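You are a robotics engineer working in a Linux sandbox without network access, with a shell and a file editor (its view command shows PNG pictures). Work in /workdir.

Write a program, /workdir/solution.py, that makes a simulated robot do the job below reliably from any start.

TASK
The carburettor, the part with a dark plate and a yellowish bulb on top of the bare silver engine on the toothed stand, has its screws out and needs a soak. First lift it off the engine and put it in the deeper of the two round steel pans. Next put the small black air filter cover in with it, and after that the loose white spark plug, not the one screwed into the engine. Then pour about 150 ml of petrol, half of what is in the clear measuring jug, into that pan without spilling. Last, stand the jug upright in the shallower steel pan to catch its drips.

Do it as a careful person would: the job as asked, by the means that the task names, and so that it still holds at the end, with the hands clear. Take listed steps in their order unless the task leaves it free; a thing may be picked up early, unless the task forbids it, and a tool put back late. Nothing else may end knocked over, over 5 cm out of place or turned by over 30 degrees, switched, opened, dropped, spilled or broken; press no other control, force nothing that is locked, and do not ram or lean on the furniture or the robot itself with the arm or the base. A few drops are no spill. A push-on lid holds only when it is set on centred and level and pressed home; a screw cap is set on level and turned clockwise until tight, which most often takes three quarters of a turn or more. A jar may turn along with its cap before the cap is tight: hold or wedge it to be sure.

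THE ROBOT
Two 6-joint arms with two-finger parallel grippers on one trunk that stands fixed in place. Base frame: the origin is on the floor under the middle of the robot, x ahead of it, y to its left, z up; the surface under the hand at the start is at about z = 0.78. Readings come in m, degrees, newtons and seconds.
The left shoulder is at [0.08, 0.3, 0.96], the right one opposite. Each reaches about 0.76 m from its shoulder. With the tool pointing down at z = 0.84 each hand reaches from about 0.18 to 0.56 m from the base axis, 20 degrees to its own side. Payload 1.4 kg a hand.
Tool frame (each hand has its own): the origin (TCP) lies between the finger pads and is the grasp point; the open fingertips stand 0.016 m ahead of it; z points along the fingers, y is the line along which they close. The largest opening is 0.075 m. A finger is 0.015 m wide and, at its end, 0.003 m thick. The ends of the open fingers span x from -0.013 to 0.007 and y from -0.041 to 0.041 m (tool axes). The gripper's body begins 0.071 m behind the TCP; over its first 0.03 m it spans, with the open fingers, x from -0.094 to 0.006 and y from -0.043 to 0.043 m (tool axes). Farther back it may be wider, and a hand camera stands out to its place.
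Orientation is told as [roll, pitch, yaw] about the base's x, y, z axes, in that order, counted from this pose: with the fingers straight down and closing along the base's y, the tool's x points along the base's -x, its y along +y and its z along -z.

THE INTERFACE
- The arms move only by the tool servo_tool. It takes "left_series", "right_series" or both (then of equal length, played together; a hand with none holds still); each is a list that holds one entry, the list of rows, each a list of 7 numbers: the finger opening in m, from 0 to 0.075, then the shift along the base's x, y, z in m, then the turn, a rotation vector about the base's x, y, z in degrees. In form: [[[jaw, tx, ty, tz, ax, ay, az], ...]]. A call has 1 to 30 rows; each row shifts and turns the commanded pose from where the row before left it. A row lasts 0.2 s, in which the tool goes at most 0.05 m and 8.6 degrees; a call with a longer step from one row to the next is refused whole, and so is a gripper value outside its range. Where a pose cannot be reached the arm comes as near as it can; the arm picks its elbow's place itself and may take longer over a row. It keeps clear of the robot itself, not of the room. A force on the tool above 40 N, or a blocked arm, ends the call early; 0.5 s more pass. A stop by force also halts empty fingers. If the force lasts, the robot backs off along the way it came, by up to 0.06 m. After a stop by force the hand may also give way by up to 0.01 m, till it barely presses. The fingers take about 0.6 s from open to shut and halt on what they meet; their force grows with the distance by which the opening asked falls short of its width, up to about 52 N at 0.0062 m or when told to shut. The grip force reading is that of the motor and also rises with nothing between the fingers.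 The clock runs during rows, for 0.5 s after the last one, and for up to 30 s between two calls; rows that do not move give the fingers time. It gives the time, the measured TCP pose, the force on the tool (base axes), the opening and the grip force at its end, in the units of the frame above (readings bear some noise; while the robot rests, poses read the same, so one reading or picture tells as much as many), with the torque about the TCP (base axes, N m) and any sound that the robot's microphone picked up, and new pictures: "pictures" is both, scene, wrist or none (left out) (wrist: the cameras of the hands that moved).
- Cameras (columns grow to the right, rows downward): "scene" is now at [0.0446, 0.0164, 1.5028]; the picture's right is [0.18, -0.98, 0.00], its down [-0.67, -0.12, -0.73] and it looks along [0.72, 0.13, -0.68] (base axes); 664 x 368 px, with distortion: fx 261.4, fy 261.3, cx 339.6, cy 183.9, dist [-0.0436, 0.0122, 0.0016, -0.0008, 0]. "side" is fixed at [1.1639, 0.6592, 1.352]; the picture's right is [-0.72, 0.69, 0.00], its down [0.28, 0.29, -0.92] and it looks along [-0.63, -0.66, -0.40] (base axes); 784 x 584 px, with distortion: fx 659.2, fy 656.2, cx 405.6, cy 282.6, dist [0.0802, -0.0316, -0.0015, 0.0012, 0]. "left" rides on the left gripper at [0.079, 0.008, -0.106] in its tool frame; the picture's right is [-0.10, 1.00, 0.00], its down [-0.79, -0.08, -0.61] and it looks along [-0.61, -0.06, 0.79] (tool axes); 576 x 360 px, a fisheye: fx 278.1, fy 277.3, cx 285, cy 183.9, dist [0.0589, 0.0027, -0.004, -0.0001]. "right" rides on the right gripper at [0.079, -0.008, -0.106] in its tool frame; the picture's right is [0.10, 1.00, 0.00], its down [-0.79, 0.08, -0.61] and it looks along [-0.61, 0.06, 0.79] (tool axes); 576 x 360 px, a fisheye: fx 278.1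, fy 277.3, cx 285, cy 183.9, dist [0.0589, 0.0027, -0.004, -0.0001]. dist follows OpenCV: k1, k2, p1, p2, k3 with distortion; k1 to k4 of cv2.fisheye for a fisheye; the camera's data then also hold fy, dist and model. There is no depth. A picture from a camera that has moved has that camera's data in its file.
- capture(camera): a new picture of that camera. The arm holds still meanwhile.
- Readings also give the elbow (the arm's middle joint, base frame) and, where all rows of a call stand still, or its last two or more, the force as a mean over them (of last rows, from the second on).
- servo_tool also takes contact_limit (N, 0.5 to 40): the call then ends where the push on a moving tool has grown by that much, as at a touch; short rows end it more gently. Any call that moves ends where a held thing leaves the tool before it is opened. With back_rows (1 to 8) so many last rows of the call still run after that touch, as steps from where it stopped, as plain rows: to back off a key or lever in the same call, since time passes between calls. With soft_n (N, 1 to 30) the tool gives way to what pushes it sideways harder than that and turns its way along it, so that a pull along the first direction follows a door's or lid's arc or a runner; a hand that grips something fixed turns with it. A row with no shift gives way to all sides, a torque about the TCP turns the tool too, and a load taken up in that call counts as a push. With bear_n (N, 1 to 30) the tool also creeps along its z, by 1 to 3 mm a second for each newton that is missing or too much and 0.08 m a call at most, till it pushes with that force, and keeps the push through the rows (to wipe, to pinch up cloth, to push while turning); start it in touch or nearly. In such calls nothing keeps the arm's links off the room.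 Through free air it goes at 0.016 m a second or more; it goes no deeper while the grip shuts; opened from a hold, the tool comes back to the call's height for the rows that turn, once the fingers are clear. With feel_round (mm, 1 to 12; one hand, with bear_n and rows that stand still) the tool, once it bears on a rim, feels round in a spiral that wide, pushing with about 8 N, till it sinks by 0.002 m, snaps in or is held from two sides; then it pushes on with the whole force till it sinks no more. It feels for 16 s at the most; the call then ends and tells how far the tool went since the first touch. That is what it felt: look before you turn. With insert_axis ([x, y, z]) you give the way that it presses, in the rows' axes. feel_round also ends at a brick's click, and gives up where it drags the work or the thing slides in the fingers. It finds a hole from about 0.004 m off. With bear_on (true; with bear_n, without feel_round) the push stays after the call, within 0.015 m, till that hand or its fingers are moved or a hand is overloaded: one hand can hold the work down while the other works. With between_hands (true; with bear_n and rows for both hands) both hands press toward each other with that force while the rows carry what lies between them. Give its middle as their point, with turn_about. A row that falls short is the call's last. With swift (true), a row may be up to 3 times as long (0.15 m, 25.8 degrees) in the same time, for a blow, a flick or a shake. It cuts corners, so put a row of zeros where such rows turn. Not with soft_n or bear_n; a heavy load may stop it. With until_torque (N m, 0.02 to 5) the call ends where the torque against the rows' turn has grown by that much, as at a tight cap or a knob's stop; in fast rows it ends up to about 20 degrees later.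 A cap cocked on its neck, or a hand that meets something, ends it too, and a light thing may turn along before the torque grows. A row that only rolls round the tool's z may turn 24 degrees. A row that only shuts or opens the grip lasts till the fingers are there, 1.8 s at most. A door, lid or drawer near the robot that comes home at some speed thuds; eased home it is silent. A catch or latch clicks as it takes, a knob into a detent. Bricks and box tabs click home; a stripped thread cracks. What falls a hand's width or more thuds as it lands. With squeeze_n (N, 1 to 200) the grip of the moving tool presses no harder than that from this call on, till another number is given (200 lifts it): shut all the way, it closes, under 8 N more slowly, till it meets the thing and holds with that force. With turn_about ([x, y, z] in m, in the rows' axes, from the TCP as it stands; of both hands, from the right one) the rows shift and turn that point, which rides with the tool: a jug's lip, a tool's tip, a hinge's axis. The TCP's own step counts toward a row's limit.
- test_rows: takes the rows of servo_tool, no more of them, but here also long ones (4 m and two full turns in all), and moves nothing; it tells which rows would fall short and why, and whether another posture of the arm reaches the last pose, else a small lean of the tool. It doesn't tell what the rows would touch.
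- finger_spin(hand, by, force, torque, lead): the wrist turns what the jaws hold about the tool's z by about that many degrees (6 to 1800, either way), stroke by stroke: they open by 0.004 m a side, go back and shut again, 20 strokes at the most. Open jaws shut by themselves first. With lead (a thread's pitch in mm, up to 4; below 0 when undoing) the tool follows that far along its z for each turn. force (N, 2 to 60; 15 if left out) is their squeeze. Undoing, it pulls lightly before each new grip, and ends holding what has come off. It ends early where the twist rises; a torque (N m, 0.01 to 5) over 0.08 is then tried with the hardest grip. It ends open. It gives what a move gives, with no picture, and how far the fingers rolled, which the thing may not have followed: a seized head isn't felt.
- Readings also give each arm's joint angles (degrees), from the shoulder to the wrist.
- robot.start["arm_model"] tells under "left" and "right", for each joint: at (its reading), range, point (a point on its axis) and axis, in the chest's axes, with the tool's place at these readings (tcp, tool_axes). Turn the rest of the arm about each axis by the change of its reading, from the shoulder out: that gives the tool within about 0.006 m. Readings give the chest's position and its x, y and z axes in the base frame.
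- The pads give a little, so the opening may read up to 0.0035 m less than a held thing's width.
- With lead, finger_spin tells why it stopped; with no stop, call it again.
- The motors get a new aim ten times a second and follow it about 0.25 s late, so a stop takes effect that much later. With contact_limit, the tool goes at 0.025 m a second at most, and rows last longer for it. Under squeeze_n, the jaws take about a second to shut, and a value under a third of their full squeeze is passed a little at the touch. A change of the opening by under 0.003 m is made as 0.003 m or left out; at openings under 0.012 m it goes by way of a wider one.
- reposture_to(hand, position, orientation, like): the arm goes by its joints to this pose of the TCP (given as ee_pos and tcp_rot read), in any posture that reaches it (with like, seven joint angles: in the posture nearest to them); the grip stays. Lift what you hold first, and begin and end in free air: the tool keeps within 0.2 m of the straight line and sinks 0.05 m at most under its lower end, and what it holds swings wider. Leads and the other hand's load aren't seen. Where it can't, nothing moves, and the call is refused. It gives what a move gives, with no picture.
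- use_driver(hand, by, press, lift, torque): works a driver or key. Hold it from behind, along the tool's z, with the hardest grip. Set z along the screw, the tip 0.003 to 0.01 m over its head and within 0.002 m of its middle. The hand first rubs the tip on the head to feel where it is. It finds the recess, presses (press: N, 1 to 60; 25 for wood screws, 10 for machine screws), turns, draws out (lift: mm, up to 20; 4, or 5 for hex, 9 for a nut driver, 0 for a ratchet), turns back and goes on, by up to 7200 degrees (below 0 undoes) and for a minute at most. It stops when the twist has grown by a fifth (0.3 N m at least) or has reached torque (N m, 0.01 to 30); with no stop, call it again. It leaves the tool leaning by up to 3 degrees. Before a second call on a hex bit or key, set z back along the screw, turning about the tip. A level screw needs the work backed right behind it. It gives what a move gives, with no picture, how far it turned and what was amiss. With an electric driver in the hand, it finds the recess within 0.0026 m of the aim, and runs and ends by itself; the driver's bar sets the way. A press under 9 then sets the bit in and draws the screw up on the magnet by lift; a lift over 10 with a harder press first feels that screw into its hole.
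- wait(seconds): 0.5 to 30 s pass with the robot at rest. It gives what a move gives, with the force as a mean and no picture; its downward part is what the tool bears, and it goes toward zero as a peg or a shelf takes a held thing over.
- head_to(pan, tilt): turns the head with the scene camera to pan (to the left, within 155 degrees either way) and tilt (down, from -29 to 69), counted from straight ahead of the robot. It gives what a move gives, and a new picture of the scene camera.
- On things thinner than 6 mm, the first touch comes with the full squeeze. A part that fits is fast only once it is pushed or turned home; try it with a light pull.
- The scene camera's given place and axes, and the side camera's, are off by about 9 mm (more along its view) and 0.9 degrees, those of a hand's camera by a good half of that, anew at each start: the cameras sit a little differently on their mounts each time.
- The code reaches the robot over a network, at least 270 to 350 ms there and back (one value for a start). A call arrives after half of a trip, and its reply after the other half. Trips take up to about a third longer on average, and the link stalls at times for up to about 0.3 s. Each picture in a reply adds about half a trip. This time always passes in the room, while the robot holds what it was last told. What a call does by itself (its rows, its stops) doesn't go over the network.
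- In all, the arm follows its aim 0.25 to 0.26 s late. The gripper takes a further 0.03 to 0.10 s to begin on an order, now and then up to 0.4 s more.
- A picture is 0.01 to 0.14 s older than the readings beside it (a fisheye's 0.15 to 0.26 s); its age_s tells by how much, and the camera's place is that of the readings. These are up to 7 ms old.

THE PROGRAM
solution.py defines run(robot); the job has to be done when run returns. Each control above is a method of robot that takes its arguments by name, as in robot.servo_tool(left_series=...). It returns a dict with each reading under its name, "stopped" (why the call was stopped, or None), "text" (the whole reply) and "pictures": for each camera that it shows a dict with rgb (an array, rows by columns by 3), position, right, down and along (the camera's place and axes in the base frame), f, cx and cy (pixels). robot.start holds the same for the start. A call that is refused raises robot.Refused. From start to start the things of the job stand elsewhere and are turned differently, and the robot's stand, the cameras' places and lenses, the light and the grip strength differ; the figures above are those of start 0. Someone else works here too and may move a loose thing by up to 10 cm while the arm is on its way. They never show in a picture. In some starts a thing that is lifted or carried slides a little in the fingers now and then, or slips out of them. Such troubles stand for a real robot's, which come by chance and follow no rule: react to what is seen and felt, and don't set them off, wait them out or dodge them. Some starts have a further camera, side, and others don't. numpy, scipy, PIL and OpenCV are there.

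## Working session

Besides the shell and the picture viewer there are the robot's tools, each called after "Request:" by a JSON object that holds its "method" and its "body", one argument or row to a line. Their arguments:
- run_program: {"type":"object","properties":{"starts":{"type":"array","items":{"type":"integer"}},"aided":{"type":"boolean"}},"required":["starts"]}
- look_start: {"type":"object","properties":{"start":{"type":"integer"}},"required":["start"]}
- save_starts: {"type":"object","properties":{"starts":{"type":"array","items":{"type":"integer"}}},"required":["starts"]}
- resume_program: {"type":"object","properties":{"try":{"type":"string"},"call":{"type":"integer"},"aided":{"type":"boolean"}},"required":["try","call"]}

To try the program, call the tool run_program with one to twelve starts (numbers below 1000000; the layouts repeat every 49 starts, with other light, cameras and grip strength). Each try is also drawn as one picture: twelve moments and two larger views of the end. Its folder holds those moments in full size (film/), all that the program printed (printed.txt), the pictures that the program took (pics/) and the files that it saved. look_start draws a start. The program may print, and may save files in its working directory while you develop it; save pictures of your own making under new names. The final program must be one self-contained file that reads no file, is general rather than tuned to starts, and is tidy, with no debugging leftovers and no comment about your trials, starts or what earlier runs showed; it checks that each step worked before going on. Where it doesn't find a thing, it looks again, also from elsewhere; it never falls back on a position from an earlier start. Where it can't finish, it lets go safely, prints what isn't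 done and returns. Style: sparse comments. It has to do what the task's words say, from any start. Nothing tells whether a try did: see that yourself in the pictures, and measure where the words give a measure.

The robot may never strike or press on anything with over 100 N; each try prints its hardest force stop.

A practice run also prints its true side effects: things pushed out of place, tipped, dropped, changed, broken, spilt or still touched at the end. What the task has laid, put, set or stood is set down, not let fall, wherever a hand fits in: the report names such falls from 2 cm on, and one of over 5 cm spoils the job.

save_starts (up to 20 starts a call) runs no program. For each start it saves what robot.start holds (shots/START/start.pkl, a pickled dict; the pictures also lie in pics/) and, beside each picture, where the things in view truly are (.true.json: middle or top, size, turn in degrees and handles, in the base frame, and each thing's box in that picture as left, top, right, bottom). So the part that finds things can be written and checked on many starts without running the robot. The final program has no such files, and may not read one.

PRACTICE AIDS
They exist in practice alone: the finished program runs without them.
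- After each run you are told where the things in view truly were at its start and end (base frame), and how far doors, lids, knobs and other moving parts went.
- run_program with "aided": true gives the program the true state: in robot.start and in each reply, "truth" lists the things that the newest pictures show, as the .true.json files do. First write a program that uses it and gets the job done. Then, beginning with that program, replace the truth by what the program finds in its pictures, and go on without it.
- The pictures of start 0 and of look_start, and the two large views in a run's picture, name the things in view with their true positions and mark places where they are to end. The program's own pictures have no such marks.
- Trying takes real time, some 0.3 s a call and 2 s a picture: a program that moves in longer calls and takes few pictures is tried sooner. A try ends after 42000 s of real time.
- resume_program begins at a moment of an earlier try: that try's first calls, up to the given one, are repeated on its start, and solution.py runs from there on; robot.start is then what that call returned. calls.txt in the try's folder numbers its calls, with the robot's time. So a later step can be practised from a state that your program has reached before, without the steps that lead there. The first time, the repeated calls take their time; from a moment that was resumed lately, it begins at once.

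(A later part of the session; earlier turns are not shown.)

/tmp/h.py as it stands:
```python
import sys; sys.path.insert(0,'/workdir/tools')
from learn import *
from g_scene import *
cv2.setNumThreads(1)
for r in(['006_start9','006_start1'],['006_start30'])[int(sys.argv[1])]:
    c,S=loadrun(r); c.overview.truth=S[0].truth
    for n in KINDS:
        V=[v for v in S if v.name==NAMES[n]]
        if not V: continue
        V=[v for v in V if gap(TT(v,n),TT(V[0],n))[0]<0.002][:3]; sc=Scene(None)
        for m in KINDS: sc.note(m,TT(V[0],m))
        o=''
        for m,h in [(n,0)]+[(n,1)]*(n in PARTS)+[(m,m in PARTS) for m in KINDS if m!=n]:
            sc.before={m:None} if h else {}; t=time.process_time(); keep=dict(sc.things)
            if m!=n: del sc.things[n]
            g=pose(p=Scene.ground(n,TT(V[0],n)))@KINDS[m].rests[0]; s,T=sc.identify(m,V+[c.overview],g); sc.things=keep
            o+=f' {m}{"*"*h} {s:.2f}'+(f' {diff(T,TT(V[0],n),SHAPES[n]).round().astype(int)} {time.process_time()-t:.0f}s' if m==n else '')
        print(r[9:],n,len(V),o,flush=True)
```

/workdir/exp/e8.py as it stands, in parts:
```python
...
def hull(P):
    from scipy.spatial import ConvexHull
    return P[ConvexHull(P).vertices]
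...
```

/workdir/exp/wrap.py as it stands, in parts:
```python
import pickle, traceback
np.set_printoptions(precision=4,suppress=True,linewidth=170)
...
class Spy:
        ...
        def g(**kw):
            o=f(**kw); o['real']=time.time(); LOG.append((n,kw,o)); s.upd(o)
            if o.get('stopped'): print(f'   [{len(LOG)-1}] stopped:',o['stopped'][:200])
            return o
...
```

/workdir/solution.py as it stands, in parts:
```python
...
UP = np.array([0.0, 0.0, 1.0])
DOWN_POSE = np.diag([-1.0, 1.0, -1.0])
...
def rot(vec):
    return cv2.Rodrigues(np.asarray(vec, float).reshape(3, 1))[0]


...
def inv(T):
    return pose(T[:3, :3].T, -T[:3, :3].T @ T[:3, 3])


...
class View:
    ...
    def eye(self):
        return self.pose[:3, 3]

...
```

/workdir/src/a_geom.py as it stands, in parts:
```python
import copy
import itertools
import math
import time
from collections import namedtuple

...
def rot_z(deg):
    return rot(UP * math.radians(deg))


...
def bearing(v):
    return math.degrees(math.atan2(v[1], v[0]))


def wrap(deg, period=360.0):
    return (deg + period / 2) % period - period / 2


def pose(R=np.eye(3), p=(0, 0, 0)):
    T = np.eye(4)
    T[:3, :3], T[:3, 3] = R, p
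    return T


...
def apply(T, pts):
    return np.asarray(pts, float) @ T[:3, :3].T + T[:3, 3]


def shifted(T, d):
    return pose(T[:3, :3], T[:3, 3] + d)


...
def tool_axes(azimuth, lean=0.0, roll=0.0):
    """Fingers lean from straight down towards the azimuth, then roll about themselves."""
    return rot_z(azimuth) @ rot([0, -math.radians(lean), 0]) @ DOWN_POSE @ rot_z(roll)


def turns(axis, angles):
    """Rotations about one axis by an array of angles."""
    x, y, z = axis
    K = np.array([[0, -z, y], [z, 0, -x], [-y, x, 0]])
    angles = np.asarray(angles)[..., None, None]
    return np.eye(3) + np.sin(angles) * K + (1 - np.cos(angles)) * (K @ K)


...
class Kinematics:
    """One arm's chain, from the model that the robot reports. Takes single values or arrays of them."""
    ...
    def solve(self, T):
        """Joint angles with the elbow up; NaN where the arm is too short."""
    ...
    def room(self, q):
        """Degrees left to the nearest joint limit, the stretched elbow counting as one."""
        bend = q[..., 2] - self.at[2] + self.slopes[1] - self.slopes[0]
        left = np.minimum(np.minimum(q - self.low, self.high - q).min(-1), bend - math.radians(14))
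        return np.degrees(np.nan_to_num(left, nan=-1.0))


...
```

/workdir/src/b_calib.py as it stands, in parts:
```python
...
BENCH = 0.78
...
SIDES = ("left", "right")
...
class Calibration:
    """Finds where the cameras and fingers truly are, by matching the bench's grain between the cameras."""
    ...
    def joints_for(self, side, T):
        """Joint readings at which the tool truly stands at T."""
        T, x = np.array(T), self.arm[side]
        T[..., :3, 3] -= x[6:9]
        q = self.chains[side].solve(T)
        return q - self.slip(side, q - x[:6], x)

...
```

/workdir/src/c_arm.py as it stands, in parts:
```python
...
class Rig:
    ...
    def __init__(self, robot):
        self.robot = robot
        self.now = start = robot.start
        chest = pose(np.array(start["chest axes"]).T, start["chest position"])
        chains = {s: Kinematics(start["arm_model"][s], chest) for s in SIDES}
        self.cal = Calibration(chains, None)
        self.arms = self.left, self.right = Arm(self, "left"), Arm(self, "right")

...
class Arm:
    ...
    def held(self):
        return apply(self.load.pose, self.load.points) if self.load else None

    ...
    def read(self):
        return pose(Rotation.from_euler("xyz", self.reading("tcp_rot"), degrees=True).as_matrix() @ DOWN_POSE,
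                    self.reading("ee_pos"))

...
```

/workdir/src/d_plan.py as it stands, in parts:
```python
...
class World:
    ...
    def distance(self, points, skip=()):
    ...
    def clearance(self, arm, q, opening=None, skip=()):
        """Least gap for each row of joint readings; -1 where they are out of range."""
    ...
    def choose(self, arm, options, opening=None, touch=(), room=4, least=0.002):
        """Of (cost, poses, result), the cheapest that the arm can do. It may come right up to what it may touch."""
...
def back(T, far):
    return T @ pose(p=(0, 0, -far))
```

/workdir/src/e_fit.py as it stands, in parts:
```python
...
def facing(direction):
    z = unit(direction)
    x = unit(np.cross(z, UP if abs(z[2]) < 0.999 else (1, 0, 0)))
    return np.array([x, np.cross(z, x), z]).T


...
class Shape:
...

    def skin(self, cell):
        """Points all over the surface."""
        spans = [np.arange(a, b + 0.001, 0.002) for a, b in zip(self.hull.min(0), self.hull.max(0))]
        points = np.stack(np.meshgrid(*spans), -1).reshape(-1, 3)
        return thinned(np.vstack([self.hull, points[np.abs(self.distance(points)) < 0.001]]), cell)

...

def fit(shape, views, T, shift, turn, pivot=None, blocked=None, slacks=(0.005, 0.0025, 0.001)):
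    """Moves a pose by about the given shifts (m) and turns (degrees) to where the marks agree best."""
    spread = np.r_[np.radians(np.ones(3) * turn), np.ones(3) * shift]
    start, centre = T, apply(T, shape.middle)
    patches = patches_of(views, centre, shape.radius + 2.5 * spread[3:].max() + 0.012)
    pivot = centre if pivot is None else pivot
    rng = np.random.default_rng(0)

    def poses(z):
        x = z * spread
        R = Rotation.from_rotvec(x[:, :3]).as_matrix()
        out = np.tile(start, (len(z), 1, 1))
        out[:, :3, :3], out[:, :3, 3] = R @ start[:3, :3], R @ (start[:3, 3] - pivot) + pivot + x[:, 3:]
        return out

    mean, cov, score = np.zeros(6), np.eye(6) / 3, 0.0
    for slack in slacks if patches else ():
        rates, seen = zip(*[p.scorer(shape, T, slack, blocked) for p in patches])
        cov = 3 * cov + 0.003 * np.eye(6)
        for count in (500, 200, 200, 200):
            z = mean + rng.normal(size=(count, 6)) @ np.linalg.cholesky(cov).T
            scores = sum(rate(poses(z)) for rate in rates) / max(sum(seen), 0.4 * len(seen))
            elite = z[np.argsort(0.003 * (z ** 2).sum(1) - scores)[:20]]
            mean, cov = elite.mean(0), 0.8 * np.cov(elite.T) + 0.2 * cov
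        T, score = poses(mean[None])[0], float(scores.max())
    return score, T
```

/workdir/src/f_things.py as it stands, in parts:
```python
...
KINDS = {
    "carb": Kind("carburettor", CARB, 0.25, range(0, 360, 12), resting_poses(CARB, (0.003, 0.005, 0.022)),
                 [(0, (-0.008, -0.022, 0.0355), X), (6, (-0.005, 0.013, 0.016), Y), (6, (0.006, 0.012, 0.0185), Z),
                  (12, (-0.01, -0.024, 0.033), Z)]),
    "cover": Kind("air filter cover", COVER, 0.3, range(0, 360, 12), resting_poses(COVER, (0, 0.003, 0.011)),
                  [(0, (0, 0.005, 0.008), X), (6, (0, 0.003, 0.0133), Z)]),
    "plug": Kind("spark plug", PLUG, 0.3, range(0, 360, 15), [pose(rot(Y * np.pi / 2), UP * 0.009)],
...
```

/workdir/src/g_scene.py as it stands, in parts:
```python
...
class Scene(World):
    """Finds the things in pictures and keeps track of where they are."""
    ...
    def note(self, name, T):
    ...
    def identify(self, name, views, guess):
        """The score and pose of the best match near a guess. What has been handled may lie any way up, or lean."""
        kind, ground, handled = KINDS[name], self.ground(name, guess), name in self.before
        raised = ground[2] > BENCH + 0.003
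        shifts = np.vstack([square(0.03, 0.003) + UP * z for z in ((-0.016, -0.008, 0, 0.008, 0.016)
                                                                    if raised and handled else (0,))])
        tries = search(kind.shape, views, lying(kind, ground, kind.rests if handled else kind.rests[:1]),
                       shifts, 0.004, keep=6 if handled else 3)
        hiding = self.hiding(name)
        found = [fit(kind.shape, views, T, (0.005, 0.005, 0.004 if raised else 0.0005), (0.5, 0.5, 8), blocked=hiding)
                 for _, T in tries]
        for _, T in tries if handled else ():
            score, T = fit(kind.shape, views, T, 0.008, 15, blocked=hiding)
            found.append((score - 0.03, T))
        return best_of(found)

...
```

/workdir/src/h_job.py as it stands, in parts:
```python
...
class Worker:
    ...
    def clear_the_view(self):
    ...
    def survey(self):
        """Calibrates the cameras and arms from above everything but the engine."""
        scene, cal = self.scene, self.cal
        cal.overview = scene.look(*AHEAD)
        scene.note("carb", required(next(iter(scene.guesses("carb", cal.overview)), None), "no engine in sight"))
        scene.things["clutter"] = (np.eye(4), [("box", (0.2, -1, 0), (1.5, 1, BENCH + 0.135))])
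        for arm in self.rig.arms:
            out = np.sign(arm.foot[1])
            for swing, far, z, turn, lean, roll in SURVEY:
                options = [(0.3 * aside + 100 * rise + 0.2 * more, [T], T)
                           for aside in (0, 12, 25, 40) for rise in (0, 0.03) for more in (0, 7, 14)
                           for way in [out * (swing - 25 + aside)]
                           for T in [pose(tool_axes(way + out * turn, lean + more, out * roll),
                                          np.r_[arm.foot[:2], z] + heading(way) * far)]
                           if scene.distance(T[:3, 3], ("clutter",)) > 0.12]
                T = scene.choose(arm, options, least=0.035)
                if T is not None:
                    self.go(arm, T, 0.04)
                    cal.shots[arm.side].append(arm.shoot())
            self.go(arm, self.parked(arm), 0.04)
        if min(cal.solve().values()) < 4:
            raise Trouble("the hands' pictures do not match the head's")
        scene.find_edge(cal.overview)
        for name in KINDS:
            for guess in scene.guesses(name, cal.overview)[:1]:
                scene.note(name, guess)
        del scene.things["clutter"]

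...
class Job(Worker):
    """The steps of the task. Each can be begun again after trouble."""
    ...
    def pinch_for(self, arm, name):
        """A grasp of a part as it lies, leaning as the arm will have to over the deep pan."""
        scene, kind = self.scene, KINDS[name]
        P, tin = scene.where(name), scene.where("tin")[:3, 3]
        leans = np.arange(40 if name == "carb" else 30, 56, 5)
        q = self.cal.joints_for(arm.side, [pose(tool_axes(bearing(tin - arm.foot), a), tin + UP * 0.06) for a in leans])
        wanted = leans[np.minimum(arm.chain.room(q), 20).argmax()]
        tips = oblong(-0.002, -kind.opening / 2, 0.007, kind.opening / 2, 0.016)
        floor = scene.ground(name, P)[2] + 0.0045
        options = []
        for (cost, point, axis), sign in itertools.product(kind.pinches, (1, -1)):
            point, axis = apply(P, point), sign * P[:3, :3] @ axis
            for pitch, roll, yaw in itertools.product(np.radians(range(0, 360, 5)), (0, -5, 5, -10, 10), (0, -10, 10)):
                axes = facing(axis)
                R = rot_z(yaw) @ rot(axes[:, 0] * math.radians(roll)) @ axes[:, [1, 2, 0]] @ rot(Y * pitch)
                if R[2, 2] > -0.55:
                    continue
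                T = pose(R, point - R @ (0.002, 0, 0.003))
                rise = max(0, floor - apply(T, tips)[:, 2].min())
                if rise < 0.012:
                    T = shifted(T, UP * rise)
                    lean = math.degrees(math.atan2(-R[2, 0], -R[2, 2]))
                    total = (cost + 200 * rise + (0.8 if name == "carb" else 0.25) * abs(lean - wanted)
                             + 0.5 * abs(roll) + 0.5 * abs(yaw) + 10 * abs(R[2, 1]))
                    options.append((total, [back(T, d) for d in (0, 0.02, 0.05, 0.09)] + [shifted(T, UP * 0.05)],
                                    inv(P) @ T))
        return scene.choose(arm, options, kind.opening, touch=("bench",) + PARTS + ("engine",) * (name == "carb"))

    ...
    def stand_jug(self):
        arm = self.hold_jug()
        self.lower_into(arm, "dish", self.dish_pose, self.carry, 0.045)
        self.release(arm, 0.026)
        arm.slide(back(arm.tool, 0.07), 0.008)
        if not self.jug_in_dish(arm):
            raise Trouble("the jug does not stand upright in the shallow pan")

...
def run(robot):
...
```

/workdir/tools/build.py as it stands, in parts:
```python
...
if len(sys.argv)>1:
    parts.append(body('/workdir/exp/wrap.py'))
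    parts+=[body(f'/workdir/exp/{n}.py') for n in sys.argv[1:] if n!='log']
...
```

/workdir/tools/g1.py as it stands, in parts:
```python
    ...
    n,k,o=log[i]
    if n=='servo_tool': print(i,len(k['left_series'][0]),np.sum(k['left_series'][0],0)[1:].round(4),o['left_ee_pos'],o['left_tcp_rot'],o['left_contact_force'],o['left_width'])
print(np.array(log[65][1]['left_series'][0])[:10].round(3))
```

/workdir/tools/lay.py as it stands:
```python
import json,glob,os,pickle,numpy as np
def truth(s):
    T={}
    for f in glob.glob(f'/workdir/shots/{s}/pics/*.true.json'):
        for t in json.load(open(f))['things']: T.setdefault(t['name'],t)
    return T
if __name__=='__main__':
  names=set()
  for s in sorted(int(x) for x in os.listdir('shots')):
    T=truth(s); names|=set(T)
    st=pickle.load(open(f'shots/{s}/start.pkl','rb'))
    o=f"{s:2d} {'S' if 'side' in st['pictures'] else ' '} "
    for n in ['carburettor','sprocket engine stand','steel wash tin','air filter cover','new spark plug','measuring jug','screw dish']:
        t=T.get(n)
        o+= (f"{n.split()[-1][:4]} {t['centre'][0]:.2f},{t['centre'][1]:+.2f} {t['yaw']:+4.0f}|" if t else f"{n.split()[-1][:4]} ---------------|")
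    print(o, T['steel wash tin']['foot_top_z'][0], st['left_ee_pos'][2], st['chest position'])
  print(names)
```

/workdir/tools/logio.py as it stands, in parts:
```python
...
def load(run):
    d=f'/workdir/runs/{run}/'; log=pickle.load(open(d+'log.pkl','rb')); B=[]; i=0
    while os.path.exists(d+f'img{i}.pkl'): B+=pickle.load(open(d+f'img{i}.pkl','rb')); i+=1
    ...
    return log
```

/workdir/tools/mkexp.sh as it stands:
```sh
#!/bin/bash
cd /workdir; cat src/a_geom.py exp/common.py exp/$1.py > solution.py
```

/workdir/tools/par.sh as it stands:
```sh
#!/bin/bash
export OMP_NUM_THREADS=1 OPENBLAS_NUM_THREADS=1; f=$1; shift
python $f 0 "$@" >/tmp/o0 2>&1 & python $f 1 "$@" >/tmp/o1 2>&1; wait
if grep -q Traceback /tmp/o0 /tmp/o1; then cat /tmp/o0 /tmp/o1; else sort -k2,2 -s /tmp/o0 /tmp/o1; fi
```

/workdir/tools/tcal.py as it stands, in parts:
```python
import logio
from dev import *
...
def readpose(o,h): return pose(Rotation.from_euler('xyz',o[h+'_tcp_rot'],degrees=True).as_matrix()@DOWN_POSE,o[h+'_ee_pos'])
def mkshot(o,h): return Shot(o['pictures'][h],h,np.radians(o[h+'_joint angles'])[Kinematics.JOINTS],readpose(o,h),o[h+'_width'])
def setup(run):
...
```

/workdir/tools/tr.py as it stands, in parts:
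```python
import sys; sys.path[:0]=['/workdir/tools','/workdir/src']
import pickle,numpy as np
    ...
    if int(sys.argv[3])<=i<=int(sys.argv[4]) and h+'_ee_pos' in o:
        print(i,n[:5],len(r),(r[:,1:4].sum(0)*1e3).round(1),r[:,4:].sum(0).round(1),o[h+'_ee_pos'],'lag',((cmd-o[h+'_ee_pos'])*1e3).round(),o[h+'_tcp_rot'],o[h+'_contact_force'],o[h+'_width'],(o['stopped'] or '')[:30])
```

```bash
cd /workdir; python - <<'E'
import re
def sub(f,a,b,n=1):
    s=open(f).read(); assert s.count(a)>=1,(f,a); open(f,'w').write(s.replace(a,b) if n==0 else s.replace(a,b,n))
sub('src/a_geom.py','import copy\nimport itertools\nimport math\nimport time\n','import copy\nimport functools\nimport itertools\nimport math\n')
sub('exp/wrap.py','import pickle, traceback','import pickle, traceback, time')
sub('src/e_fit.py','    def skin(self, cell):','    @functools.cache\n    def skin(self, cell):')
sub('src/e_fit.py','pivot=None, blocked=None, slacks=(0.005, 0.0025, 0.001)):','pivot=None, blocked=None, floor=None):')
sub('src/e_fit.py','''+ pivot + x[:, 3:]
        return out
''','''+ pivot + x[:, 3:]
        if floor is not None:
            out[:, 2, 3] = np.maximum(out[:, 2, 3], floor - (out[:, 2, :3] @ shape.hull.T).min(1))
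        return out
''')
sub('src/e_fit.py','for slack in slacks if patches else ():','for slack in (0.005, 0.0025, 0.001) if patches else ():')
sub('src/g_scene.py','T, 0.008, 15, blocked=hiding)','T, 0.008, 15, blocked=hiding, floor=BENCH - 0.001)')
E
grep -n "import" tools/dev.py tools/shapes.py | head; cat > tools/sub.py <<'E'
def sub(f,a,b,n=1):
    f='/workdir/'+f; s=open(f).read(); assert s.count(a)>=1,(f,a); open(f,'w').write(s.replace(a,b) if n==0 else s.replace(a,b,n))
E
sed -i 's/^import logio$/import logio,time/' tools/tcal.py; python -V; time tools/par.sh /tmp/h.py
```

```text
tools/dev.py:1:import sys,os,pickle,json,glob
tools/dev.py:3:from a_geom import *
tools/dev.py:4:from mont import mont
tools/dev.py:5:from lay import truth
tools/shapes.py:1:import logio
tools/shapes.py:2:from tcal import *
tools/shapes.py:3:from d_plan import *
Python 3.13.15
9 carb 3  carb 0.32 [2 0 1 0 0 0] 4s carb* 0.32 [2 0 1 0 0 0] 38s cover* 0.20 plug* 0.25 tin 0.06 dish 0.08 jug 0.06
1 carb 3  carb 0.40 [-2  0  2  0  0  0] 4s carb* 0.40 [-2  0  2  0  0  0] 34s cover* 0.23 plug* 0.25 tin 0.06 dish 0.06 jug 0.07
30 carb 3  carb 0.30 [-3  1  2  1  0 -1] 4s carb* 0.29 [-3  1  2  1  0  0] 37s cover* 0.19 plug* 0.26 tin 0.04 dish 0.07 jug 0.08
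9 cover 3  cover 0.49 [0 3 0 0 0 0] 2s cover* 0.49 [0 3 0 0 0 0] 14s carb* 0.22 plug* 0.33 tin 0.04 dish 0.06 jug 0.07
1 cover 3  cover 0.56 [ 1  4  0  0  0 -1] 3s cover* 0.56 [ 1  4  0  0  0 -1] 16s carb* 0.27 plug* 0.28 tin 0.06 dish 0.07 jug 0.07
30 cover 3  cover 0.48 [0 3 0 0 0 0] 2s cover* 0.48 [0 3 0 0 0 0] 14s carb* 0.21 plug* 0.23 tin 0.04 dish 0.05 jug 0.07
1 dish 2  dish 0.31 [ -1  -1   0   1  -1 180] 1s carb* 0.12 cover* 0.15 plug* 0.12 tin 0.13 jug 0.09
9 jug 3  jug 0.32 [-2 -1  2  0  0 -1] 4s carb* 0.13 cover* 0.21 plug* 0.09 tin 0.04 dish 0.11
1 jug 3  jug 0.27 [-3 -4  2 -1  0  0] 5s carb* 0.16 cover* 0.21 plug* 0.10 tin 0.05 dish 0.12
30 jug 3  jug 0.36 [-2 -2  2  0  0  0] 4s carb* 0.15 cover* 0.13 plug* 0.13 tin 0.03 dish 0.07
9 tin 3  tin 0.45 [ 1 -1  0  0  0  0] 1s carb* 0.13 cover* 0.08 plug* 0.10 dish 0.08 jug 0.05
1 tin 3  tin 0.48 [-2 -1  0  0  0 19] 2s carb* 0.15 cover* 0.09 plug* 0.09 dish 0.05 jug 0.07
30 tin 3  tin 0.47 [ 0 -2  0  0  0 82] 2s carb* 0.13 cover* 0.08 plug* 0.10 dish 0.08 jug 0.07
real	8m9.015s
user	11m47.809s
sys	0m5.020s
```

```bash
cd /workdir; cat > tools/sim.py <<'E'
"""offline planning check: perfect servo, perception from truth. usage: par.sh tools/sim.py [starts]"""
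import sys,os,time,pickle,traceback
sys.path[:0]=['/workdir/src','/workdir/tools']
from lay import truth
import h_job,g_scene
from h_job import *
np.set_printoptions(precision=3,suppress=True,linewidth=170)
NAMES={'carb':'carburettor','cover':'air filter cover','plug':'new spark plug','tin':'steel wash tin','dish':'screw dish','jug':'measuring jug'}
class Robot:
    class Refused(Exception): pass
    def __init__(s,k):
        s.start=pickle.load(open(f'/workdir/shots/{k}/start.pkl','rb')); T=truth(k); s.now=dict(s.start)
        s.P={n:pose(rot_z(T[m]['yaw']),T[m]['centre'][:2]+[T[m]['foot_top_z'][0]]) for n,m in NAMES.items()}
        s.P['jug']=s.P['jug']@pose(p=[-0.0155,0,0]); s.P['plug']=shifted(s.P['plug'],UP*0.009)@pose(rot(Y*np.pi/2))
        s.ch={h:Kinematics(s.start['arm_model'][h],pose(np.eye(3),s.start['chest position'])) for h in SIDES}
        s.cmd={h:s.ch[h].home.copy() for h in SIDES}; s.T=dict(s.cmd); s.held={}; s.rows=s.calls=s.pics=0; s.notes=[]
    def servo_tool(s,**kw):
        h='left' if 'left_series' in kw else 'right'; far=False; s.calls+=1
        for r in kw[h+'_series'][0]:
            assert np.linalg.norm(r[1:4])<=0.05 and np.linalg.norm(r[4:])<=8.6 and 0<=r[0]<=0.075,r
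            s.rows+=1; C=s.cmd[h]; s.cmd[h]=C=pose(rot(np.radians(r[4:]))@C[:3,:3],C[:3,3]+r[1:4]); q=s.ch[h].solve(C)
            if np.isnan(q).any() or (q<s.ch[h].low).any() or (q>s.ch[h].high).any(): far=True; continue
            s.T[h]=C; s.now[h+'_joint angles']=np.insert(np.degrees(q),2,0).tolist(); s.now[h+'_ee_pos']=C[:3,3].tolist()
            s.now[h+'_tcp_rot']=Rotation.from_matrix(C[:3,:3]@DOWN_POSE).as_euler('xyz',degrees=True).tolist()
            if r[0]==0 and h not in s.held:
                n=min(s.P,key=lambda n:KINDS[n].shape.distance(apply(inv(s.P[n]),C[:3,3])))
                s.held[h]=(n,inv(C)@s.P[n]); s.now[h+'_width']={'carb':.059,'cover':.056,'plug':.02}.get(n,.0096)
            elif r[0]>0:
                if h in s.held:
                    n=s.held.pop(h)[0]; ref=s.P['tin' if n!='jug' else 'dish']; d=(apply(s.P[n],KINDS[n].shape.middle)-ref[:3,3])*1e3
                    s.notes.append(f"{n}@{d[0]:.0f},{d[1]:.0f},{d[2]:.0f} y{bearing(s.P[n][:3,0 if n!='plug' else 2]):.0f} t{math.degrees(math.acos(min(1,s.P[n][2,2]))):.0f} r{s.ch[h].room(q):.0f}")
                s.now[h+'_width']=r[0]
            if h in s.held: s.P[s.held[h][0]]=C@s.held[h][1]
        if far: s.notes.append('FAR'); s.cmd[h]=s.T[h].copy()
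        return dict(s.now,**({'x out of reach':1} if far else {}))
    def capture(s,camera): s.pics+=1; return dict(pictures=s.start['pictures'])
    def head_to(s,**kw): s.pics+=1; return dict(s.now)
    def wait(s,**kw): return dict(s.now)
def stub(R):
    Calibration.solve=lambda c:{'a':8}; Calibration.learn=lambda c,s:None
    Scene.guesses=lambda s,n,v:[R.P[n]]; Scene.identify=lambda s,n,v,g:(0.5,R.P[n]); Scene.track=lambda s,n,a,b:False
    def edge(s,v): s.edge=R.P['carb'][0,3]-0.222
    Scene.find_edge=edge; h_job.in_hand=lambda sh,shots,H:H
    h_job.fit=lambda sh,v,T,*a,**k:(0.5,T); vols=iter([300,150,150]); h_job.petrol_in=lambda s,H:(0.5,next(vols))
if __name__=='__main__':
    starts=[int(x) for x in sys.argv[2:]] or sorted(int(x) for x in os.listdir('/workdir/shots'))
    for k in starts[int(sys.argv[1])::2]:
        R=Robot(k); stub(R); t=time.process_time(); h_job.print=lambda s:R.notes.append('|'+s+'|')
        try: run(R)
        except Exception: print(traceback.format_exc())
        print(f's {k:2d} cpu {time.process_time()-t:.0f} calls {R.calls} rows {R.rows} pics {R.pics}',' ; '.join(R.notes),flush=True)
E
OMP_NUM_THREADS=1 timeout 550 python -m cProfile -o /tmp/prof tools/sim.py 0 2; python -c "
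import pstats; pstats.Stats('/tmp/prof').sort_stats('cumtime').print_stats('workdir',25)" | cut -c1-150
```

```text
s  2 cpu 43 calls 144 rows 1992 pics 92 carb@-11,6,25 y-170 t0 r66 ; cover@-12,6,58 y-160 t0 r58 ; plug@54,3,33 y-121 t78 r41 ; jug@5,-20,88 y-75 t0 r25 ; |Done; poured about 150 of 300 ml.|
Sun Jan  3 07:22:10 2027    /tmp/prof

         8720486 function calls (8701427 primitive calls) in 44.672 seconds

   Ordered by: cumulative time
   List reduced from 2768 to 160 due to restriction <'workdir'>
   List reduced from 160 to 25 due to restriction <25>

   ncalls  tottime  percall  cumtime  percall filename:lineno(function)
        1    0.000    0.000   43.397   43.397 /workdir/src/h_job.py:517(run)
        8    0.000    0.000   43.396    5.424 /workdir/src/h_job.py:496(attempt)
        3    0.000    0.000   31.427   10.476 /workdir/src/h_job.py:521(<lambda>)
        3    0.005    0.002   31.427   10.476 /workdir/src/h_job.py:287(transfer)
        4    0.004    0.001   23.892    5.973 /workdir/src/h_job.py:154(lower_into)
        3    9.676    3.225   20.154    6.718 /workdir/src/h_job.py:244(berth)
     2362    0.320    0.000   17.658    0.007 /workdir/src/d_plan.py:67(distance)
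    48368    3.979    0.000   16.330    0.000 /workdir/src/d_plan.py:38(solid_distance)
       61    0.011    0.000   11.036    0.181 /workdir/src/h_job.py:25(go)
       61    0.548    0.009    9.336    0.153 /workdir/src/d_plan.py:107(route)
        1    0.001    0.001    8.571    8.571 /workdir/src/h_job.py:425(pour)
    30298    2.199    0.000    8.275    0.000 /workdir/src/d_plan.py:33(box_distance)
        4    0.018    0.005    6.745    1.686 /workdir/src/d_plan.py:76(relief)
      628    0.033    0.000    6.735    0.011 /workdir/src/d_plan.py:84(clearance)
      390    0.014    0.000    6.278    0.016 /workdir/src/d_plan.py:117(free)
        7    0.000    0.000    5.462    0.780 /workdir/src/h_job.py:114(find)
       14    0.000    0.000    5.462    0.390 /workdir/src/h_job.py:115(<genexpr>)
        7    0.001    0.000    5.462    0.780 /workdir/src/h_job.py:97(seek)
       25    0.020    0.001    4.898    0.196 /workdir/src/h_job.py:380(tilted)
        3    0.526    0.175    4.321    1.440 /workdir/src/h_job.py:216(pinch_for)
        9    0.000    0.000    3.664    0.407 /workdir/src/h_job.py:37(park)
       11    0.010    0.001    3.321    0.302 /workdir/src/h_job.py:79(look_at)
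        1    0.001    0.001    3.126    3.126 /workdir/src/h_job.py:392(pouring_side)
    19465    0.108    0.000    2.807    0.000 /workdir/src/e_fit.py:40(facing)
       11    0.001    0.000    2.370    0.215 /workdir/src/h_job.py:419(tilt_to)
```

```bash
cd /workdir; time tools/par.sh tools/sim.py > /tmp/sim.out; sed 's/|Done; poured about 150 of 300 ml.|/OK/' /tmp/sim.out
```

```text
Still running in the background as job /tmp/bash_jobs.1000/4ae6be78ea1c (pid 3330).
```

```bash
sed 's/|Done; poured about 150 of 300 ml.|/OK/' /tmp/sim.out | cut -c1-420
```

```text
s  0 cpu 37 calls 151 rows 2097 pics 92 carb@-11,3,24 y-170 t0 r55 ; cover@-15,3,69 y160 t25 r20 ; plug@45,-18,38 y-0 t90 r42 ; jug@-9,-19,88 y-115 t0 r26 ; OK
s  1 cpu 40 calls 163 rows 2157 pics 100 carb@-11,6,25 y-170 t0 r64 ; cover@-15,6,58 y20 t0 r46 ; plug@48,-12,30 y-80 t78 r42 ; jug@-219,-252,72 y-82 t0 r37 ; jug@7,-19,87 y-70 t0 r27 ; OK
s  2 cpu 42 calls 144 rows 1992 pics 92 carb@-11,6,25 y-170 t0 r66 ; cover@-12,6,58 y-160 t0 r58 ; plug@54,3,33 y-121 t78 r41 ; jug@5,-20,88 y-75 t0 r25 ; OK
s  3 cpu 39 calls 167 rows 2218 pics 100 carb@-11,6,25 y-170 t0 r62 ; cover@-12,6,58 y-160 t0 r41 ; plug@48,18,34 y-40 t78 r36 ; jug@-147,-240,73 y-149 t0 r39 ; jug@10,-18,88 y-60 t0 r49 ; OK
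s  4 cpu 36 calls 166 rows 2204 pics 100 carb@-12,4,25 y-160 t0 r68 ; cover@-15,3,67 y20 t12 r32 ; plug@45,-9,31 y17 t102 r42 ; jug@-234,-148,73 y-75 t0 r36 ; jug@10,-18,88 y-60 t0 r51 ; OK
s  5 cpu 31 calls 165 rows 2177 pics 100 carb@-11,9,26 y-170 t0 r30 ; cover@-15,9,60 y20 t0 r33 ; plug@51,6,35 y-37 t65 r22 ; jug@-278,-199,73 y-69 t0 r36 ; jug@7,-19,88 y-70 t0 r49 ; OK
s  6 cpu 28 calls 163 rows 2134 pics 100 carb@-11,3,25 y-170 t0 r58 ; cover@-15,3,58 y20 t0 r48 ; plug@51,-3,30 y-60 t78 r38 ; jug@-372,-217,72 y-75 t0 r38 ; jug@-7,-19,88 y-110 t0 r22 ; OK
s  7 cpu 30 calls 167 rows 2227 pics 100 carb@-13,2,24 y-150 t0 r57 ; cover@-18,0,58 y-140 t0 r27 ; plug@42,30,33 y-20 t78 r42 ; jug@-222,-130,72 y-157 t0 r39 ; jug@10,-18,88 y-60 t0 r27 ; OK
s  8 cpu 40 calls 168 rows 2253 pics 100 carb@-11,6,24 y-170 t0 r64 ; cover@-15,6,58 y180 t0 r47 ; plug@48,-18,26 y-80 t78 r32 ; jug@-126,-301,72 y-64 t0 r35 ; jug@12,-17,87 y-55 t0 r28 ; OK
s  9 cpu 39 calls 167 rows 2217 pics 100 carb@-11,6,24 y-170 t0 r55 ; cover@-15,6,58 y20 t0 r39 ; plug@51,0,30 y-60 t78 r29 ; jug@-208,-155,73 y-144 t0 r34 ; jug@5,-20,88 y-75 t0 r31 ; OK
s 10 cpu 42 calls 165 rows 2213 pics 100 carb@-11,6,25 y-170 t0 r70 ; cover@-12,6,58 y20 t0 r54 ; plug@54,6,33 y-121 t78 r45 ; jug@-267,-176,73 y-74 t0 r44 ; jug@10,-18,88 y-60 t0 r33 ; OK
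s 11 cpu 41 calls 164 rows 2190 pics 100 carb@-11,6,25 y-170 t0 r58 ; cover@-12,6,70 y-20 t25 r39 ; plug@51,3,41 y-39 t78 r38 ; jug@-261,-319,73 y-79 t0 r39 ; jug@5,-20,88 y-75 t0 r25 ; OK
s 12 cpu 40 calls 166 rows 2190 pics 100 carb@-11,6,25 y-170 t0 r63 ; cover@-15,6,58 y-160 t0 r66 ; plug@48,-6,35 y-59 t78 r32 ; jug@-204,-174,72 y-137 t0 r45 ; jug@10,-18,87 y-60 t0 r48 ; OK
s 13 cpu 43 calls 163 rows 2133 pics 100 carb@-13,2,24 y-150 t0 r57 ; cover@-15,0,58 y20 t0 r61 ; plug@48,-18,27 y59 t102 r36 ; jug@-215,-24,73 y-48 t0 r39 ; jug@10,-18,87 y-60 t0 r54 ; OK
s 14 cpu 37 calls 164 rows 2211 pics 100 carb@-11,3,25 y-170 t0 r55 ; cover@-15,3,58 y20 t0 r56 ; plug@48,-15,29 y-80 t78 r36 ; jug@-224,-316,72 y-95 t0 r23 ; jug@10,-18,88 y-60 t0 r44 ; OK
s 15 cpu 37 calls 165 rows 2184 pics 100 carb@-11,6,25 y-170 t0 r68 ; cover@-15,6,58 y180 t0 r38 ; plug@48,-6,27 y-60 t90 r30 ; jug@-242,-129,72 y-78 t0 r40 ; jug@12,-17,88 y-55 t0 r35 ; OK
s 16 cpu 42 calls 166 rows 2190 pics 100 carb@-12,4,25 y-160 t0 r71 ; cover@-15,3,58 y-160 t0 r53 ; plug@39,-33,30 y17 t102 r38 ; jug@-261,-152,72 y-56 t0 r36 ; jug@13,-16,87 y-50 t0 r27 ; OK
s 17 cpu 39 calls 166 rows 2248 pics 100 carb@-13,2,24 y-150 t0 r60 ; cover@-15,0,58 y-160 t0 r39 ; plug@48,0,26 y-39 t78 r27 ; jug@-330,-144,73 y-60 t0 r22 ; jug@5,-20,88 y-75 t0 r25 ; OK
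s 18 cpu 16 calls 88 rows 1489 pics 58 carb@-11,6,24 y-170 t0 r62 ; |Trouble: no way to grip the air filter cover| ; |Trouble: no way to grip the air filter cover| ; |Trouble: no way to grip the air filter cover| ; |Trouble: no way to grip the air filter cover| ; |Trouble: no way to grip the air filter cover| ; |Trouble: no way to grip the air filter cover| ; |Not done (no way to grip the air filter cover): put the a
s 19 cpu 37 calls 166 rows 2191 pics 100 carb@-11,6,24 y-170 t0 r43 ; cover@-18,6,63 y-0 t12 r33 ; plug@51,6,35 y-37 t65 r38 ; jug@-181,-343,72 y-57 t0 r32 ; jug@10,-18,87 y-60 t0 r47 ; OK
s 20 cpu 40 calls 150 rows 2063 pics 92 carb@-11,6,24 y-170 t0 r63 ; cover@-15,6,58 y180 t0 r41 ; plug@48,-18,26 y-80 t78 r28 ; jug@2,-20,88 y-85 t0 r26 ; OK
s 21 cpu 37 calls 165 rows 2158 pics 100 carb@-11,3,24 y-170 t0 r59 ; cover@-15,3,58 y-0 t0 r42 ; plug@51,-3,33 y-60 t78 r34 ; jug@-267,-271,72 y-64 t0 r39 ; jug@10,-18,88 y-60 t0 r31 ; OK
s 23 cpu 43 calls 166 rows 2189 pics 100 carb@-11,6,24 y-170 t0 r66 ; cover@-15,6,58 y-0 t0 r58 ; plug@39,-27,21 y0 t78 r33 ; jug@-231,-359,73 y-85 t0 r35 ; jug@10,-18,88 y-60 t0 r56 ; OK
s 24 cpu 39 calls 150 rows 2093 pics 92 carb@-11,6,25 y-170 t0 r63 ; cover@-15,6,58 y20 t0 r45 ; plug@45,-12,30 y17 t102 r33 ; jug@13,-16,88 y-50 t0 r27 ; OK
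s 25 cpu 36 calls 148 rows 2019 pics 92 carb@-11,6,24 y-170 t0 r46 ; cover@-15,6,63 y180 t12 r32 ; plug@45,-15,35 y3 t78 r38 ; jug@2,-20,87 y-85 t0 r26 ; OK
s 26 cpu 39 calls 164 rows 2219 pics 100 carb@-11,6,24 y-170 t0 r61 ; cover@-15,6,58 y-160 t0 r31 ; plug@48,15,34 y-40 t78 r34 ; jug@-345,-358,72 y-73 t0 r43 ; jug@10,-18,87 y-60 t0 r33 ; OK
s 27 cpu 38 calls 167 rows 2189 pics 100 carb@-11,3,25 y-170 t0 r55 ; cover@-15,3,58 y20 t0 r47 ; plug@51,-3,30 y-60 t78 r37 ; jug@-207,-103,72 y-169 t0 r27 ; jug@2,-20,88 y-85 t0 r28 ; OK
s 28 cpu 41 calls 167 rows 2492 pics 101 carb@-12,1,25 y-160 t0 r35 ; cover@-15,-0,58 y-140 t0 r29 ; plug@54,18,44 y165 t130 r29 ; jug@-16,-26,96 y-85 t15 r19 ; |Trouble: no free way for the arm| ; |Trouble: no way to turn the jug| ; |Trouble: no way to turn the jug| ; |Trouble: no way to turn the jug| ; |Not done (no way to turn the jug): stand the jug in the shallow pan|
s 29 cpu 43 calls 166 rows 2210 pics 100 carb@-14,6,25 y-170 t0 r57 ; cover@-15,6,58 y20 t0 r53 ; plug@42,-30,28 y34 t114 r15 ; jug@-161,-250,72 y-46 t0 r39 ; jug@7,-19,87 y-70 t0 r35 ; OK
s 30 cpu 45 calls 163 rows 2168 pics 100 carb@-11,6,25 y-170 t0 r65 ; cover@-15,6,58 y180 t0 r54 ; plug@45,-9,23 y19 t102 r32 ; jug@-224,-62,72 y-41 t0 r34 ; jug@7,-19,87 y-70 t0 r28 ; OK
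s 31 cpu 36 calls 162 rows 2101 pics 100 carb@-11,6,24 y-170 t0 r54 ; cover@-15,6,58 y-160 t0 r30 ; plug@57,-9,34 y-123 t78 r41 ; jug@-336,-138,72 y-81 t0 r36 ; jug@3,-20,87 y-80 t0 r32 ; OK
s 32 cpu 36 calls 166 rows 2176 pics 100 carb@-11,3,24 y-170 t0 r54 ; cover@-15,3,58 y-140 t0 r31 ; plug@51,12,39 y-60 t78 r35 ; jug@-287,-310,73 y-86 t0 r38 ; jug@4,-20,88 y-80 t0 r25 ; OK
s 33 cpu 37 calls 166 rows 2137 pics 100 carb@-13,2,25 y-150 t0 r70 ; cover@-15,0,58 y40 t0 r50 ; plug@42,27,28 y-20 t78 r40 ; jug@-232,-158,72 y-169 t0 r40 ; jug@13,-16,87 y-50 t0 r28 ; OK
s 34 cpu 40 calls 158 rows 2104 pics 100 carb@-11,6,24 y-170 t0 r55 ; cover@-15,6,58 y180 t0 r57 ; plug@48,-24,29 y100 t102 r46 ; jug@-118,-302,73 y-69 t0 r36 ; jug@13,-16,88 y-50 t0 r36 ; OK
s 35 cpu 40 calls 183 rows 2385 pics 108 carb@-11,6,24 y-170 t0 r64 ; cover@-15,6,58 y180 t0 r47 ; plug@48,-18,29 y-80 t78 r39 ; jug@-136,-308,72 y153 t0 r26 ; jug@-135,-328,73 y-147 t0 r43 ; jug@12,-17,88 y-55 t0 r32 ; OK
s 36 cpu 44 calls 161 rows 2158 pics 100 carb@-11,6,25 y-170 t0 r58 ; cover@-15,6,58 y180 t0 r53 ; plug@51,-18,30 y-121 t78 r19 ; jug@-325,-125,72 y-46 t0 r32 ; jug@7,-19,87 y-70 t0 r28 ; OK
s 37 cpu 38 calls 163 rows 2135 pics 100 carb@-11,6,25 y-170 t0 r60 ; cover@-12,6,58 y20 t0 r44 ; plug@51,-0,35 y-60 t78 r36 ; jug@-182,-314,72 y-51 t0 r36 ; jug@10,-18,87 y-60 t0 r51 ; OK
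s 38 cpu 38 calls 163 rows 2167 pics 100 carb@-11,3,24 y-170 t0 r61 ; cover@-15,3,58 y20 t0 r37 ; plug@51,-3,32 y-60 t78 r38 ; jug@-336,-62,72 y-58 t0 r45 ; jug@-4,-20,87 y-100 t0 r28 ; OK
s 39 cpu 37 calls 165 rows 2192 pics 100 carb@-11,6,24 y-170 t0 r47 ; cover@-15,6,67 y20 t12 r42 ; plug@57,-9,35 y-123 t78 r31 ; jug@-154,-286,73 y-79 t0 r32 ; jug@10,-18,87 y-60 t0 r27 ; OK
```

```bash
cd /workdir; cat > /tmp/a.py <<'E'
import sys; sys.path.insert(0,'/workdir/tools')
from sim import *
for k in map(int,sys.argv[1:]):
    R=Robot(k); stub(R); j=Job(R); sc=j.scene; arm=j.rig.left
    for n in KINDS: sc.note(n,R.P[n])
    sc.before['carb']=1; sc.note('carb',shifted(R.P['tin'],UP*0.004))
    P=R.P['cover']; tin=R.P['tin'][:3,3]
    leans=np.arange(-50,56,10)
    print(k,'tin room',arm.chain.room(j.cal.joints_for('left',[pose(tool_axes(bearing(tin-arm.foot),a),tin+UP*0.06) for a in leans])).round())
    for sg in(0,180):
        az=bearing(P[:3,1])+sg
        T=[pose(tool_axes(az,a),apply(P,(0,0.005,0.018))) for a in leans]; q=j.cal.joints_for('left',T)
        print('  az',round(wrap(az)),'room',arm.chain.room(q).round(),'\n      clear',(sc.clearance(arm,q,0.075,('bench','cover'))*1e3).round())
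E
python /tmp/a.py 18 0 4 11 19 25 39
```

```text
18 tin room [-57. -57. -57. -57. -57. -57. -57.   6.  37.  56.  70.]
  az -138 room [-21. -18. -17. -17. -19. -21. -25. -28. -32. -37. -57.] 
      clear [-1000. -1000. -1000. -1000. -1000. -1000. -1000. -1000. -1000. -1000. -1000.]
  az 42 room [-57. -57. -57.  -2.  18.  33.  46.  60.  65.  56.  48.] 
      clear [-1000. -1000. -1000. -1000.     2.    -9.     6.    -2.   -11.   -22.   -30.]
0 tin room [-57. -57. -57. -57. -57. -57. -57. -57.  27.  49.  64.]
  az 102 room [-57. -57. -57. -11.   6.  12.  15.  16.  15.  11.   1.] 
      clear [-1000. -1000. -1000. -1000.    57.    45.    43.    45.    37.    12.   -13.]
  az -78 room [-57. -57.   5.  12.  15.  16.  15.  12.   5. -57. -57.] 
      clear [-1000. -1000.   -16.   -14.    13.    45.    66.    77.    88. -1000. -1000.]
4 tin room [-57. -57. -57. -57. -57. -57. -57.  20.  44.  61.  73.]
  az 90 room [15. 24. 31. 37. 42. 44. 40. 36. 31. 26. 19.] 
      clear [121. 122. 100.  76.  53.  32.  21.  26.  28.   0.  -9.]
  az -90 room [40. 43. 38. 34. 29. 25. 20. 15.  9.  2. -7.] 
      clear [  -54.   -44.   -29.   -11.     1.    28.    59.    70.    75.    85. -1000.]
11 tin room [-57. -57. -57. -57. -57. -57. -57.   5.  37.  55.  69.]
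  az -108 room [ 11.  11.  10.   8.   6.   2.  -1.  -6. -11. -57. -57.] 
      clear [  -53.   -48.   -34.   -22.   -12.    13. -1000. -1000. -1000. -1000. -1000.]
  az 72 room [-57. -57. -57. -57.  13.  25.  35.  44.  53.  51.  42.] 
      clear [-1000. -1000. -1000. -1000.    47.    26.    16.    23.    18.    -5.   -15.]
19 tin room [-57. -57. -57. -57. -57. -57. -57. -57.  10.  38.  55.]
  az 128 room [41. 48. 42. 37. 32. 27. 22. 16. 10.  2. -7.] 
      clear [  119.   120.   120.   121.   121.   103.    89.    83.    87.    88. -1000.]
  az -52 room [22. 30. 37. 42. 47. 44. 39. 34. 29. 23. 15.] 
      clear [ -0.  17.  42.  59.  88.  99. 110. 117. 121. 124. 123.]
25 tin room [-57. -57. -57. -57. -57. -57. -57. -57.  18.  43.  59.]
  az 14 room [-57.  -9.   6.  20.  33.  47.  57.  45.  34.  24.  15.] 
      clear [-1000. -1000.    44.    45.    46.    47.    46.    44.    41.    39.    34.]
  az -166 room [-59. -58. -58. -58. -58. -59. -59. -60. -60. -60. -61.] 
      clear [-1000. -1000. -1000. -1000. -1000. -1000. -1000. -1000. -1000. -1000. -1000.]
39 tin room [-57. -57. -57. -57. -57. -57. -57. -57.  16.  42.  58.]
  az -80 room [25. 30. 34. 36. 33. 29. 25. 21. 16. 10.  3.] 
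      clear [-29. -12.  -5.   9.  39.  72.  94. 103. 115. 129. 146.]
  az 100 room [ 8. 17. 24. 29. 33. 35. 34. 31. 26. 21. 15.] 
      clear [129. 149. 132. 110.  91.  76.  70.  65.  68.  37.  10.]
```

```bash
cd /workdir; python - <<'E'
import sys; sys.path.insert(0,'tools')
from sub import sub
s=open('src/h_job.py').read()
a=s.index("        for (cost, point, axis), sign in itertools.product(kind.pinches, (1, -1)):"); b=s.index("        return scene.choose(arm, options, kind.opening, touch")
s=s[:a]+'''        for (cost, point, axis), sign, roll, yaw in itertools.product(kind.pinches, (1, -1), (0, -5, 5, -10, 10),
                                                                      (0, -10, 10, -20, 20)):
            axes = facing(sign * P[:3, :3] @ axis)
            axes = rot_z(yaw) @ rot(axes[:, 0] * math.radians(roll)) @ axes[:, [1, 2, 0]]
            pitched = axes @ turns(Y, np.radians(range(0, 360, 5)))
            for R in pitched[pitched[:, 2, 2] < -0.55]:
                T = pose(R, apply(P, point) - R @ (0.002, 0, 0.003))
                rise = max(0, floor - apply(T, tips)[:, 2].min())
                if rise < 0.012:
                    T = shifted(T, UP * rise)
                    extra = math.degrees(math.atan2(-R[2, 0], -R[2, 2])) - wanted
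                    total = (cost + 200 * rise + (0.8 if name == "carb" or extra < -8 else 0.25) * abs(extra)
                             + 0.5 * abs(roll) + 0.04 * yaw ** 2 + 10 * abs(R[2, 1]))
                    options.append((total, [back(T, d) for d in (0, 0.02, 0.05, 0.09)] + [shifted(T, UP * 0.05)],
                                    inv(P) @ T))
'''+s[b:]
open('src/h_job.py','w').write(s)
sub('src/f_things.py','[(0, (0, 0.005, 0.008), X), (6,','[(0, (0, 0.005, 0.008), X), (3, (0, -0.012, 0.008), X), (6,')
E
cat > /tmp/a.py <<'E'
import sys; sys.path.insert(0,'/workdir/tools')
from sim import *
for k in [18,0,10,35,21,28,12,33][int(sys.argv[1])::2]:
    R=Robot(k); stub(R); j=Job(R); sc=j.scene; arm=j.rig.left
    for n in KINDS: sc.note(n,R.P[n])
    sc.before['carb']=1; sc.note('carb',shifted(R.P['tin'],UP*0.004)); o=''; t=time.time()
    for yaw in range(0,180,15):
        P=pose(rot_z(yaw),R.P['cover'][:3,3]); sc.note('cover',P); g=j.pinch_for(arm,'cover')
        if g is None: o+='   ----   '
        else:
            T=P@g; o+=f" {math.degrees(math.atan2(-T[2,0],-T[2,2])):3.0f}/{math.degrees(math.asin(abs(g[1,1]))):2.0f}/{math.degrees(math.asin(abs(T[2,1]))):<2.0f}"
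    print('s',k,(R.P['cover']-R.P['carb'])[:2,3].round(2),o,round(time.time()-t))
E
tools/par.sh /tmp/a.py
```

```text
s 0 [-0.01  0.25]   20/ 0/0   30/10/0   30/10/0   30/ 0/0   30/ 0/0   30/ 0/0   30/ 0/0   30/ 0/0   30/ 0/0   30/ 0/0   30/ 0/0   30/10/0  2
s 10 [-0.03  0.18]   25/ 0/0   30/ 0/0   35/ 0/0   40/ 0/0   45/ 0/0   30/ 0/0   30/ 0/0   30/ 0/0   30/10/0   20/ 0/0   25/ 0/0   25/10/0  2
s 12 [-0.06  0.16]   25/10/0   30/ 0/0   30/ 0/0   30/ 0/0   40/ 0/0   45/ 0/0   50/ 0/0   30/ 0/0   40/ 0/0   45/10/0   10/ 0/0   25/10/0  2
s 18 [0.02 0.17]   35/10/0   35/ 0/0   35/ 0/0   35/ 0/0   35/ 0/0   40/ 0/0   45/ 0/0   50/ 0/5   50/20/5   -5/10/0   -5/ 0/0   35/20/0  4
s 21 [0.05 0.21]   50/20/5   50/10/5   45/ 0/0   35/ 0/0   40/ 0/0   45/ 0/0   30/ 0/0   30/ 0/0   30/ 0/0   35/10/0   35/20/0    ----    2
s 28 [-0.02  0.3 ]   45/ 0/0   45/10/0   50/10/5   45/ 0/0   45/ 0/0   45/ 0/0   45/ 0/0   45/ 0/0   45/ 0/0   45/ 0/0   45/ 0/0   45/ 0/0  2
s 33 [-0.16  0.25]   30/ 0/0   30/ 0/0   25/ 0/0   30/ 0/0   30/ 0/0   30/ 0/0   30/10/0   25/10/0   25/10/0   25/ 0/0   30/ 0/0   30/ 0/0  2
s 35 [-0.06  0.18]   25/ 0/0   30/ 0/0   30/ 0/0   30/ 0/0   35/ 0/0   40/ 0/0   30/ 0/0   30/ 0/0   30/ 0/0   25/ 0/0   15/ 0/0   30/10/0  2
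```

```bash
cd /workdir; python - <<'E'
import sys; sys.path.insert(0,'tools')
from sub import sub
sub('src/h_job.py','(0, -10, 10, -20, 20)):','(0, -10, 10, -20, 20, -35, 35)):')
sub('src/f_things.py','(3, (0, -0.012, 0.008), X), (6, (0, 0.003, 0.0133), Z)]','(3, (0, -0.012, 0.008), X), (15, (0, 0.005, 0.026), X),\n                   (6, (0, 0.003, 0.0133), Z)]')
E
cat > /tmp/a.py <<'E'
import sys; sys.path.insert(0,'/workdir/tools')
from sim import *
k=28
R=Robot(k); stub(R); j=Job(R); sc=j.scene; arm=j.rig.right
j.clear_the_view()
for n in KINDS: sc.note(n,R.P[n])
try: j.stand_jug()
except Trouble: traceback.print_exc()
print(R.notes, arm.tool, np.degrees(arm.q), arm.chain.room(arm.q), sc.clearance(arm,arm.q), [(n,sc.clearance(arm,arm.q,None,set(sc.things)-{n})) for n in sc.things])
E
python /tmp/a.py
```

```text
['jug@-16,-26,96 y-85 t15 r19'] [[-0.165 -0.095  0.982  0.721]
 [ 0.044  0.994  0.104 -0.16 ]
 [-0.985  0.061 -0.16   0.89 ]
 [ 0.     0.     0.     1.   ]] [ 13.424  55.046  82.346 -38.204  97.295   4.706] 49.795612687410575 [-0.014] [('bench', array([0.022])), ('trunk', array([0.189])), ('engine', array([0.252])), ('carb', array([0.302])), ('cover', array([0.609])), ('plug', array([0.495])), ('tin', array([-0.014])), ('dish', array([0.071])), ('jug', array([0.034]))]Traceback (most recent call last):
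  File "/tmp/a.py", line 7, in <module>
    try: j.stand_jug()
         ~~~~~~~~~~~^^
  File "/workdir/src/h_job.py", line 487, in stand_jug
    if not self.jug_in_dish(arm):
           ~~~~~~~~~~~~~~~~^^^^^
  File "/workdir/src/h_job.py", line 475, in jug_in_dish
    shots = self.look_at(arm, apply(dish, UP * 0.07), 0.3, (-20, 20))
  File "/workdir/src/h_job.py", line 88, in look_at
    self.go(arm, T)
    ~~~~~~~^^^^^^^^
  File "/workdir/src/h_job.py", line 30, in go
    raise Trouble("no free way for the arm")
c_arm.Trouble: no free way for the arm
```

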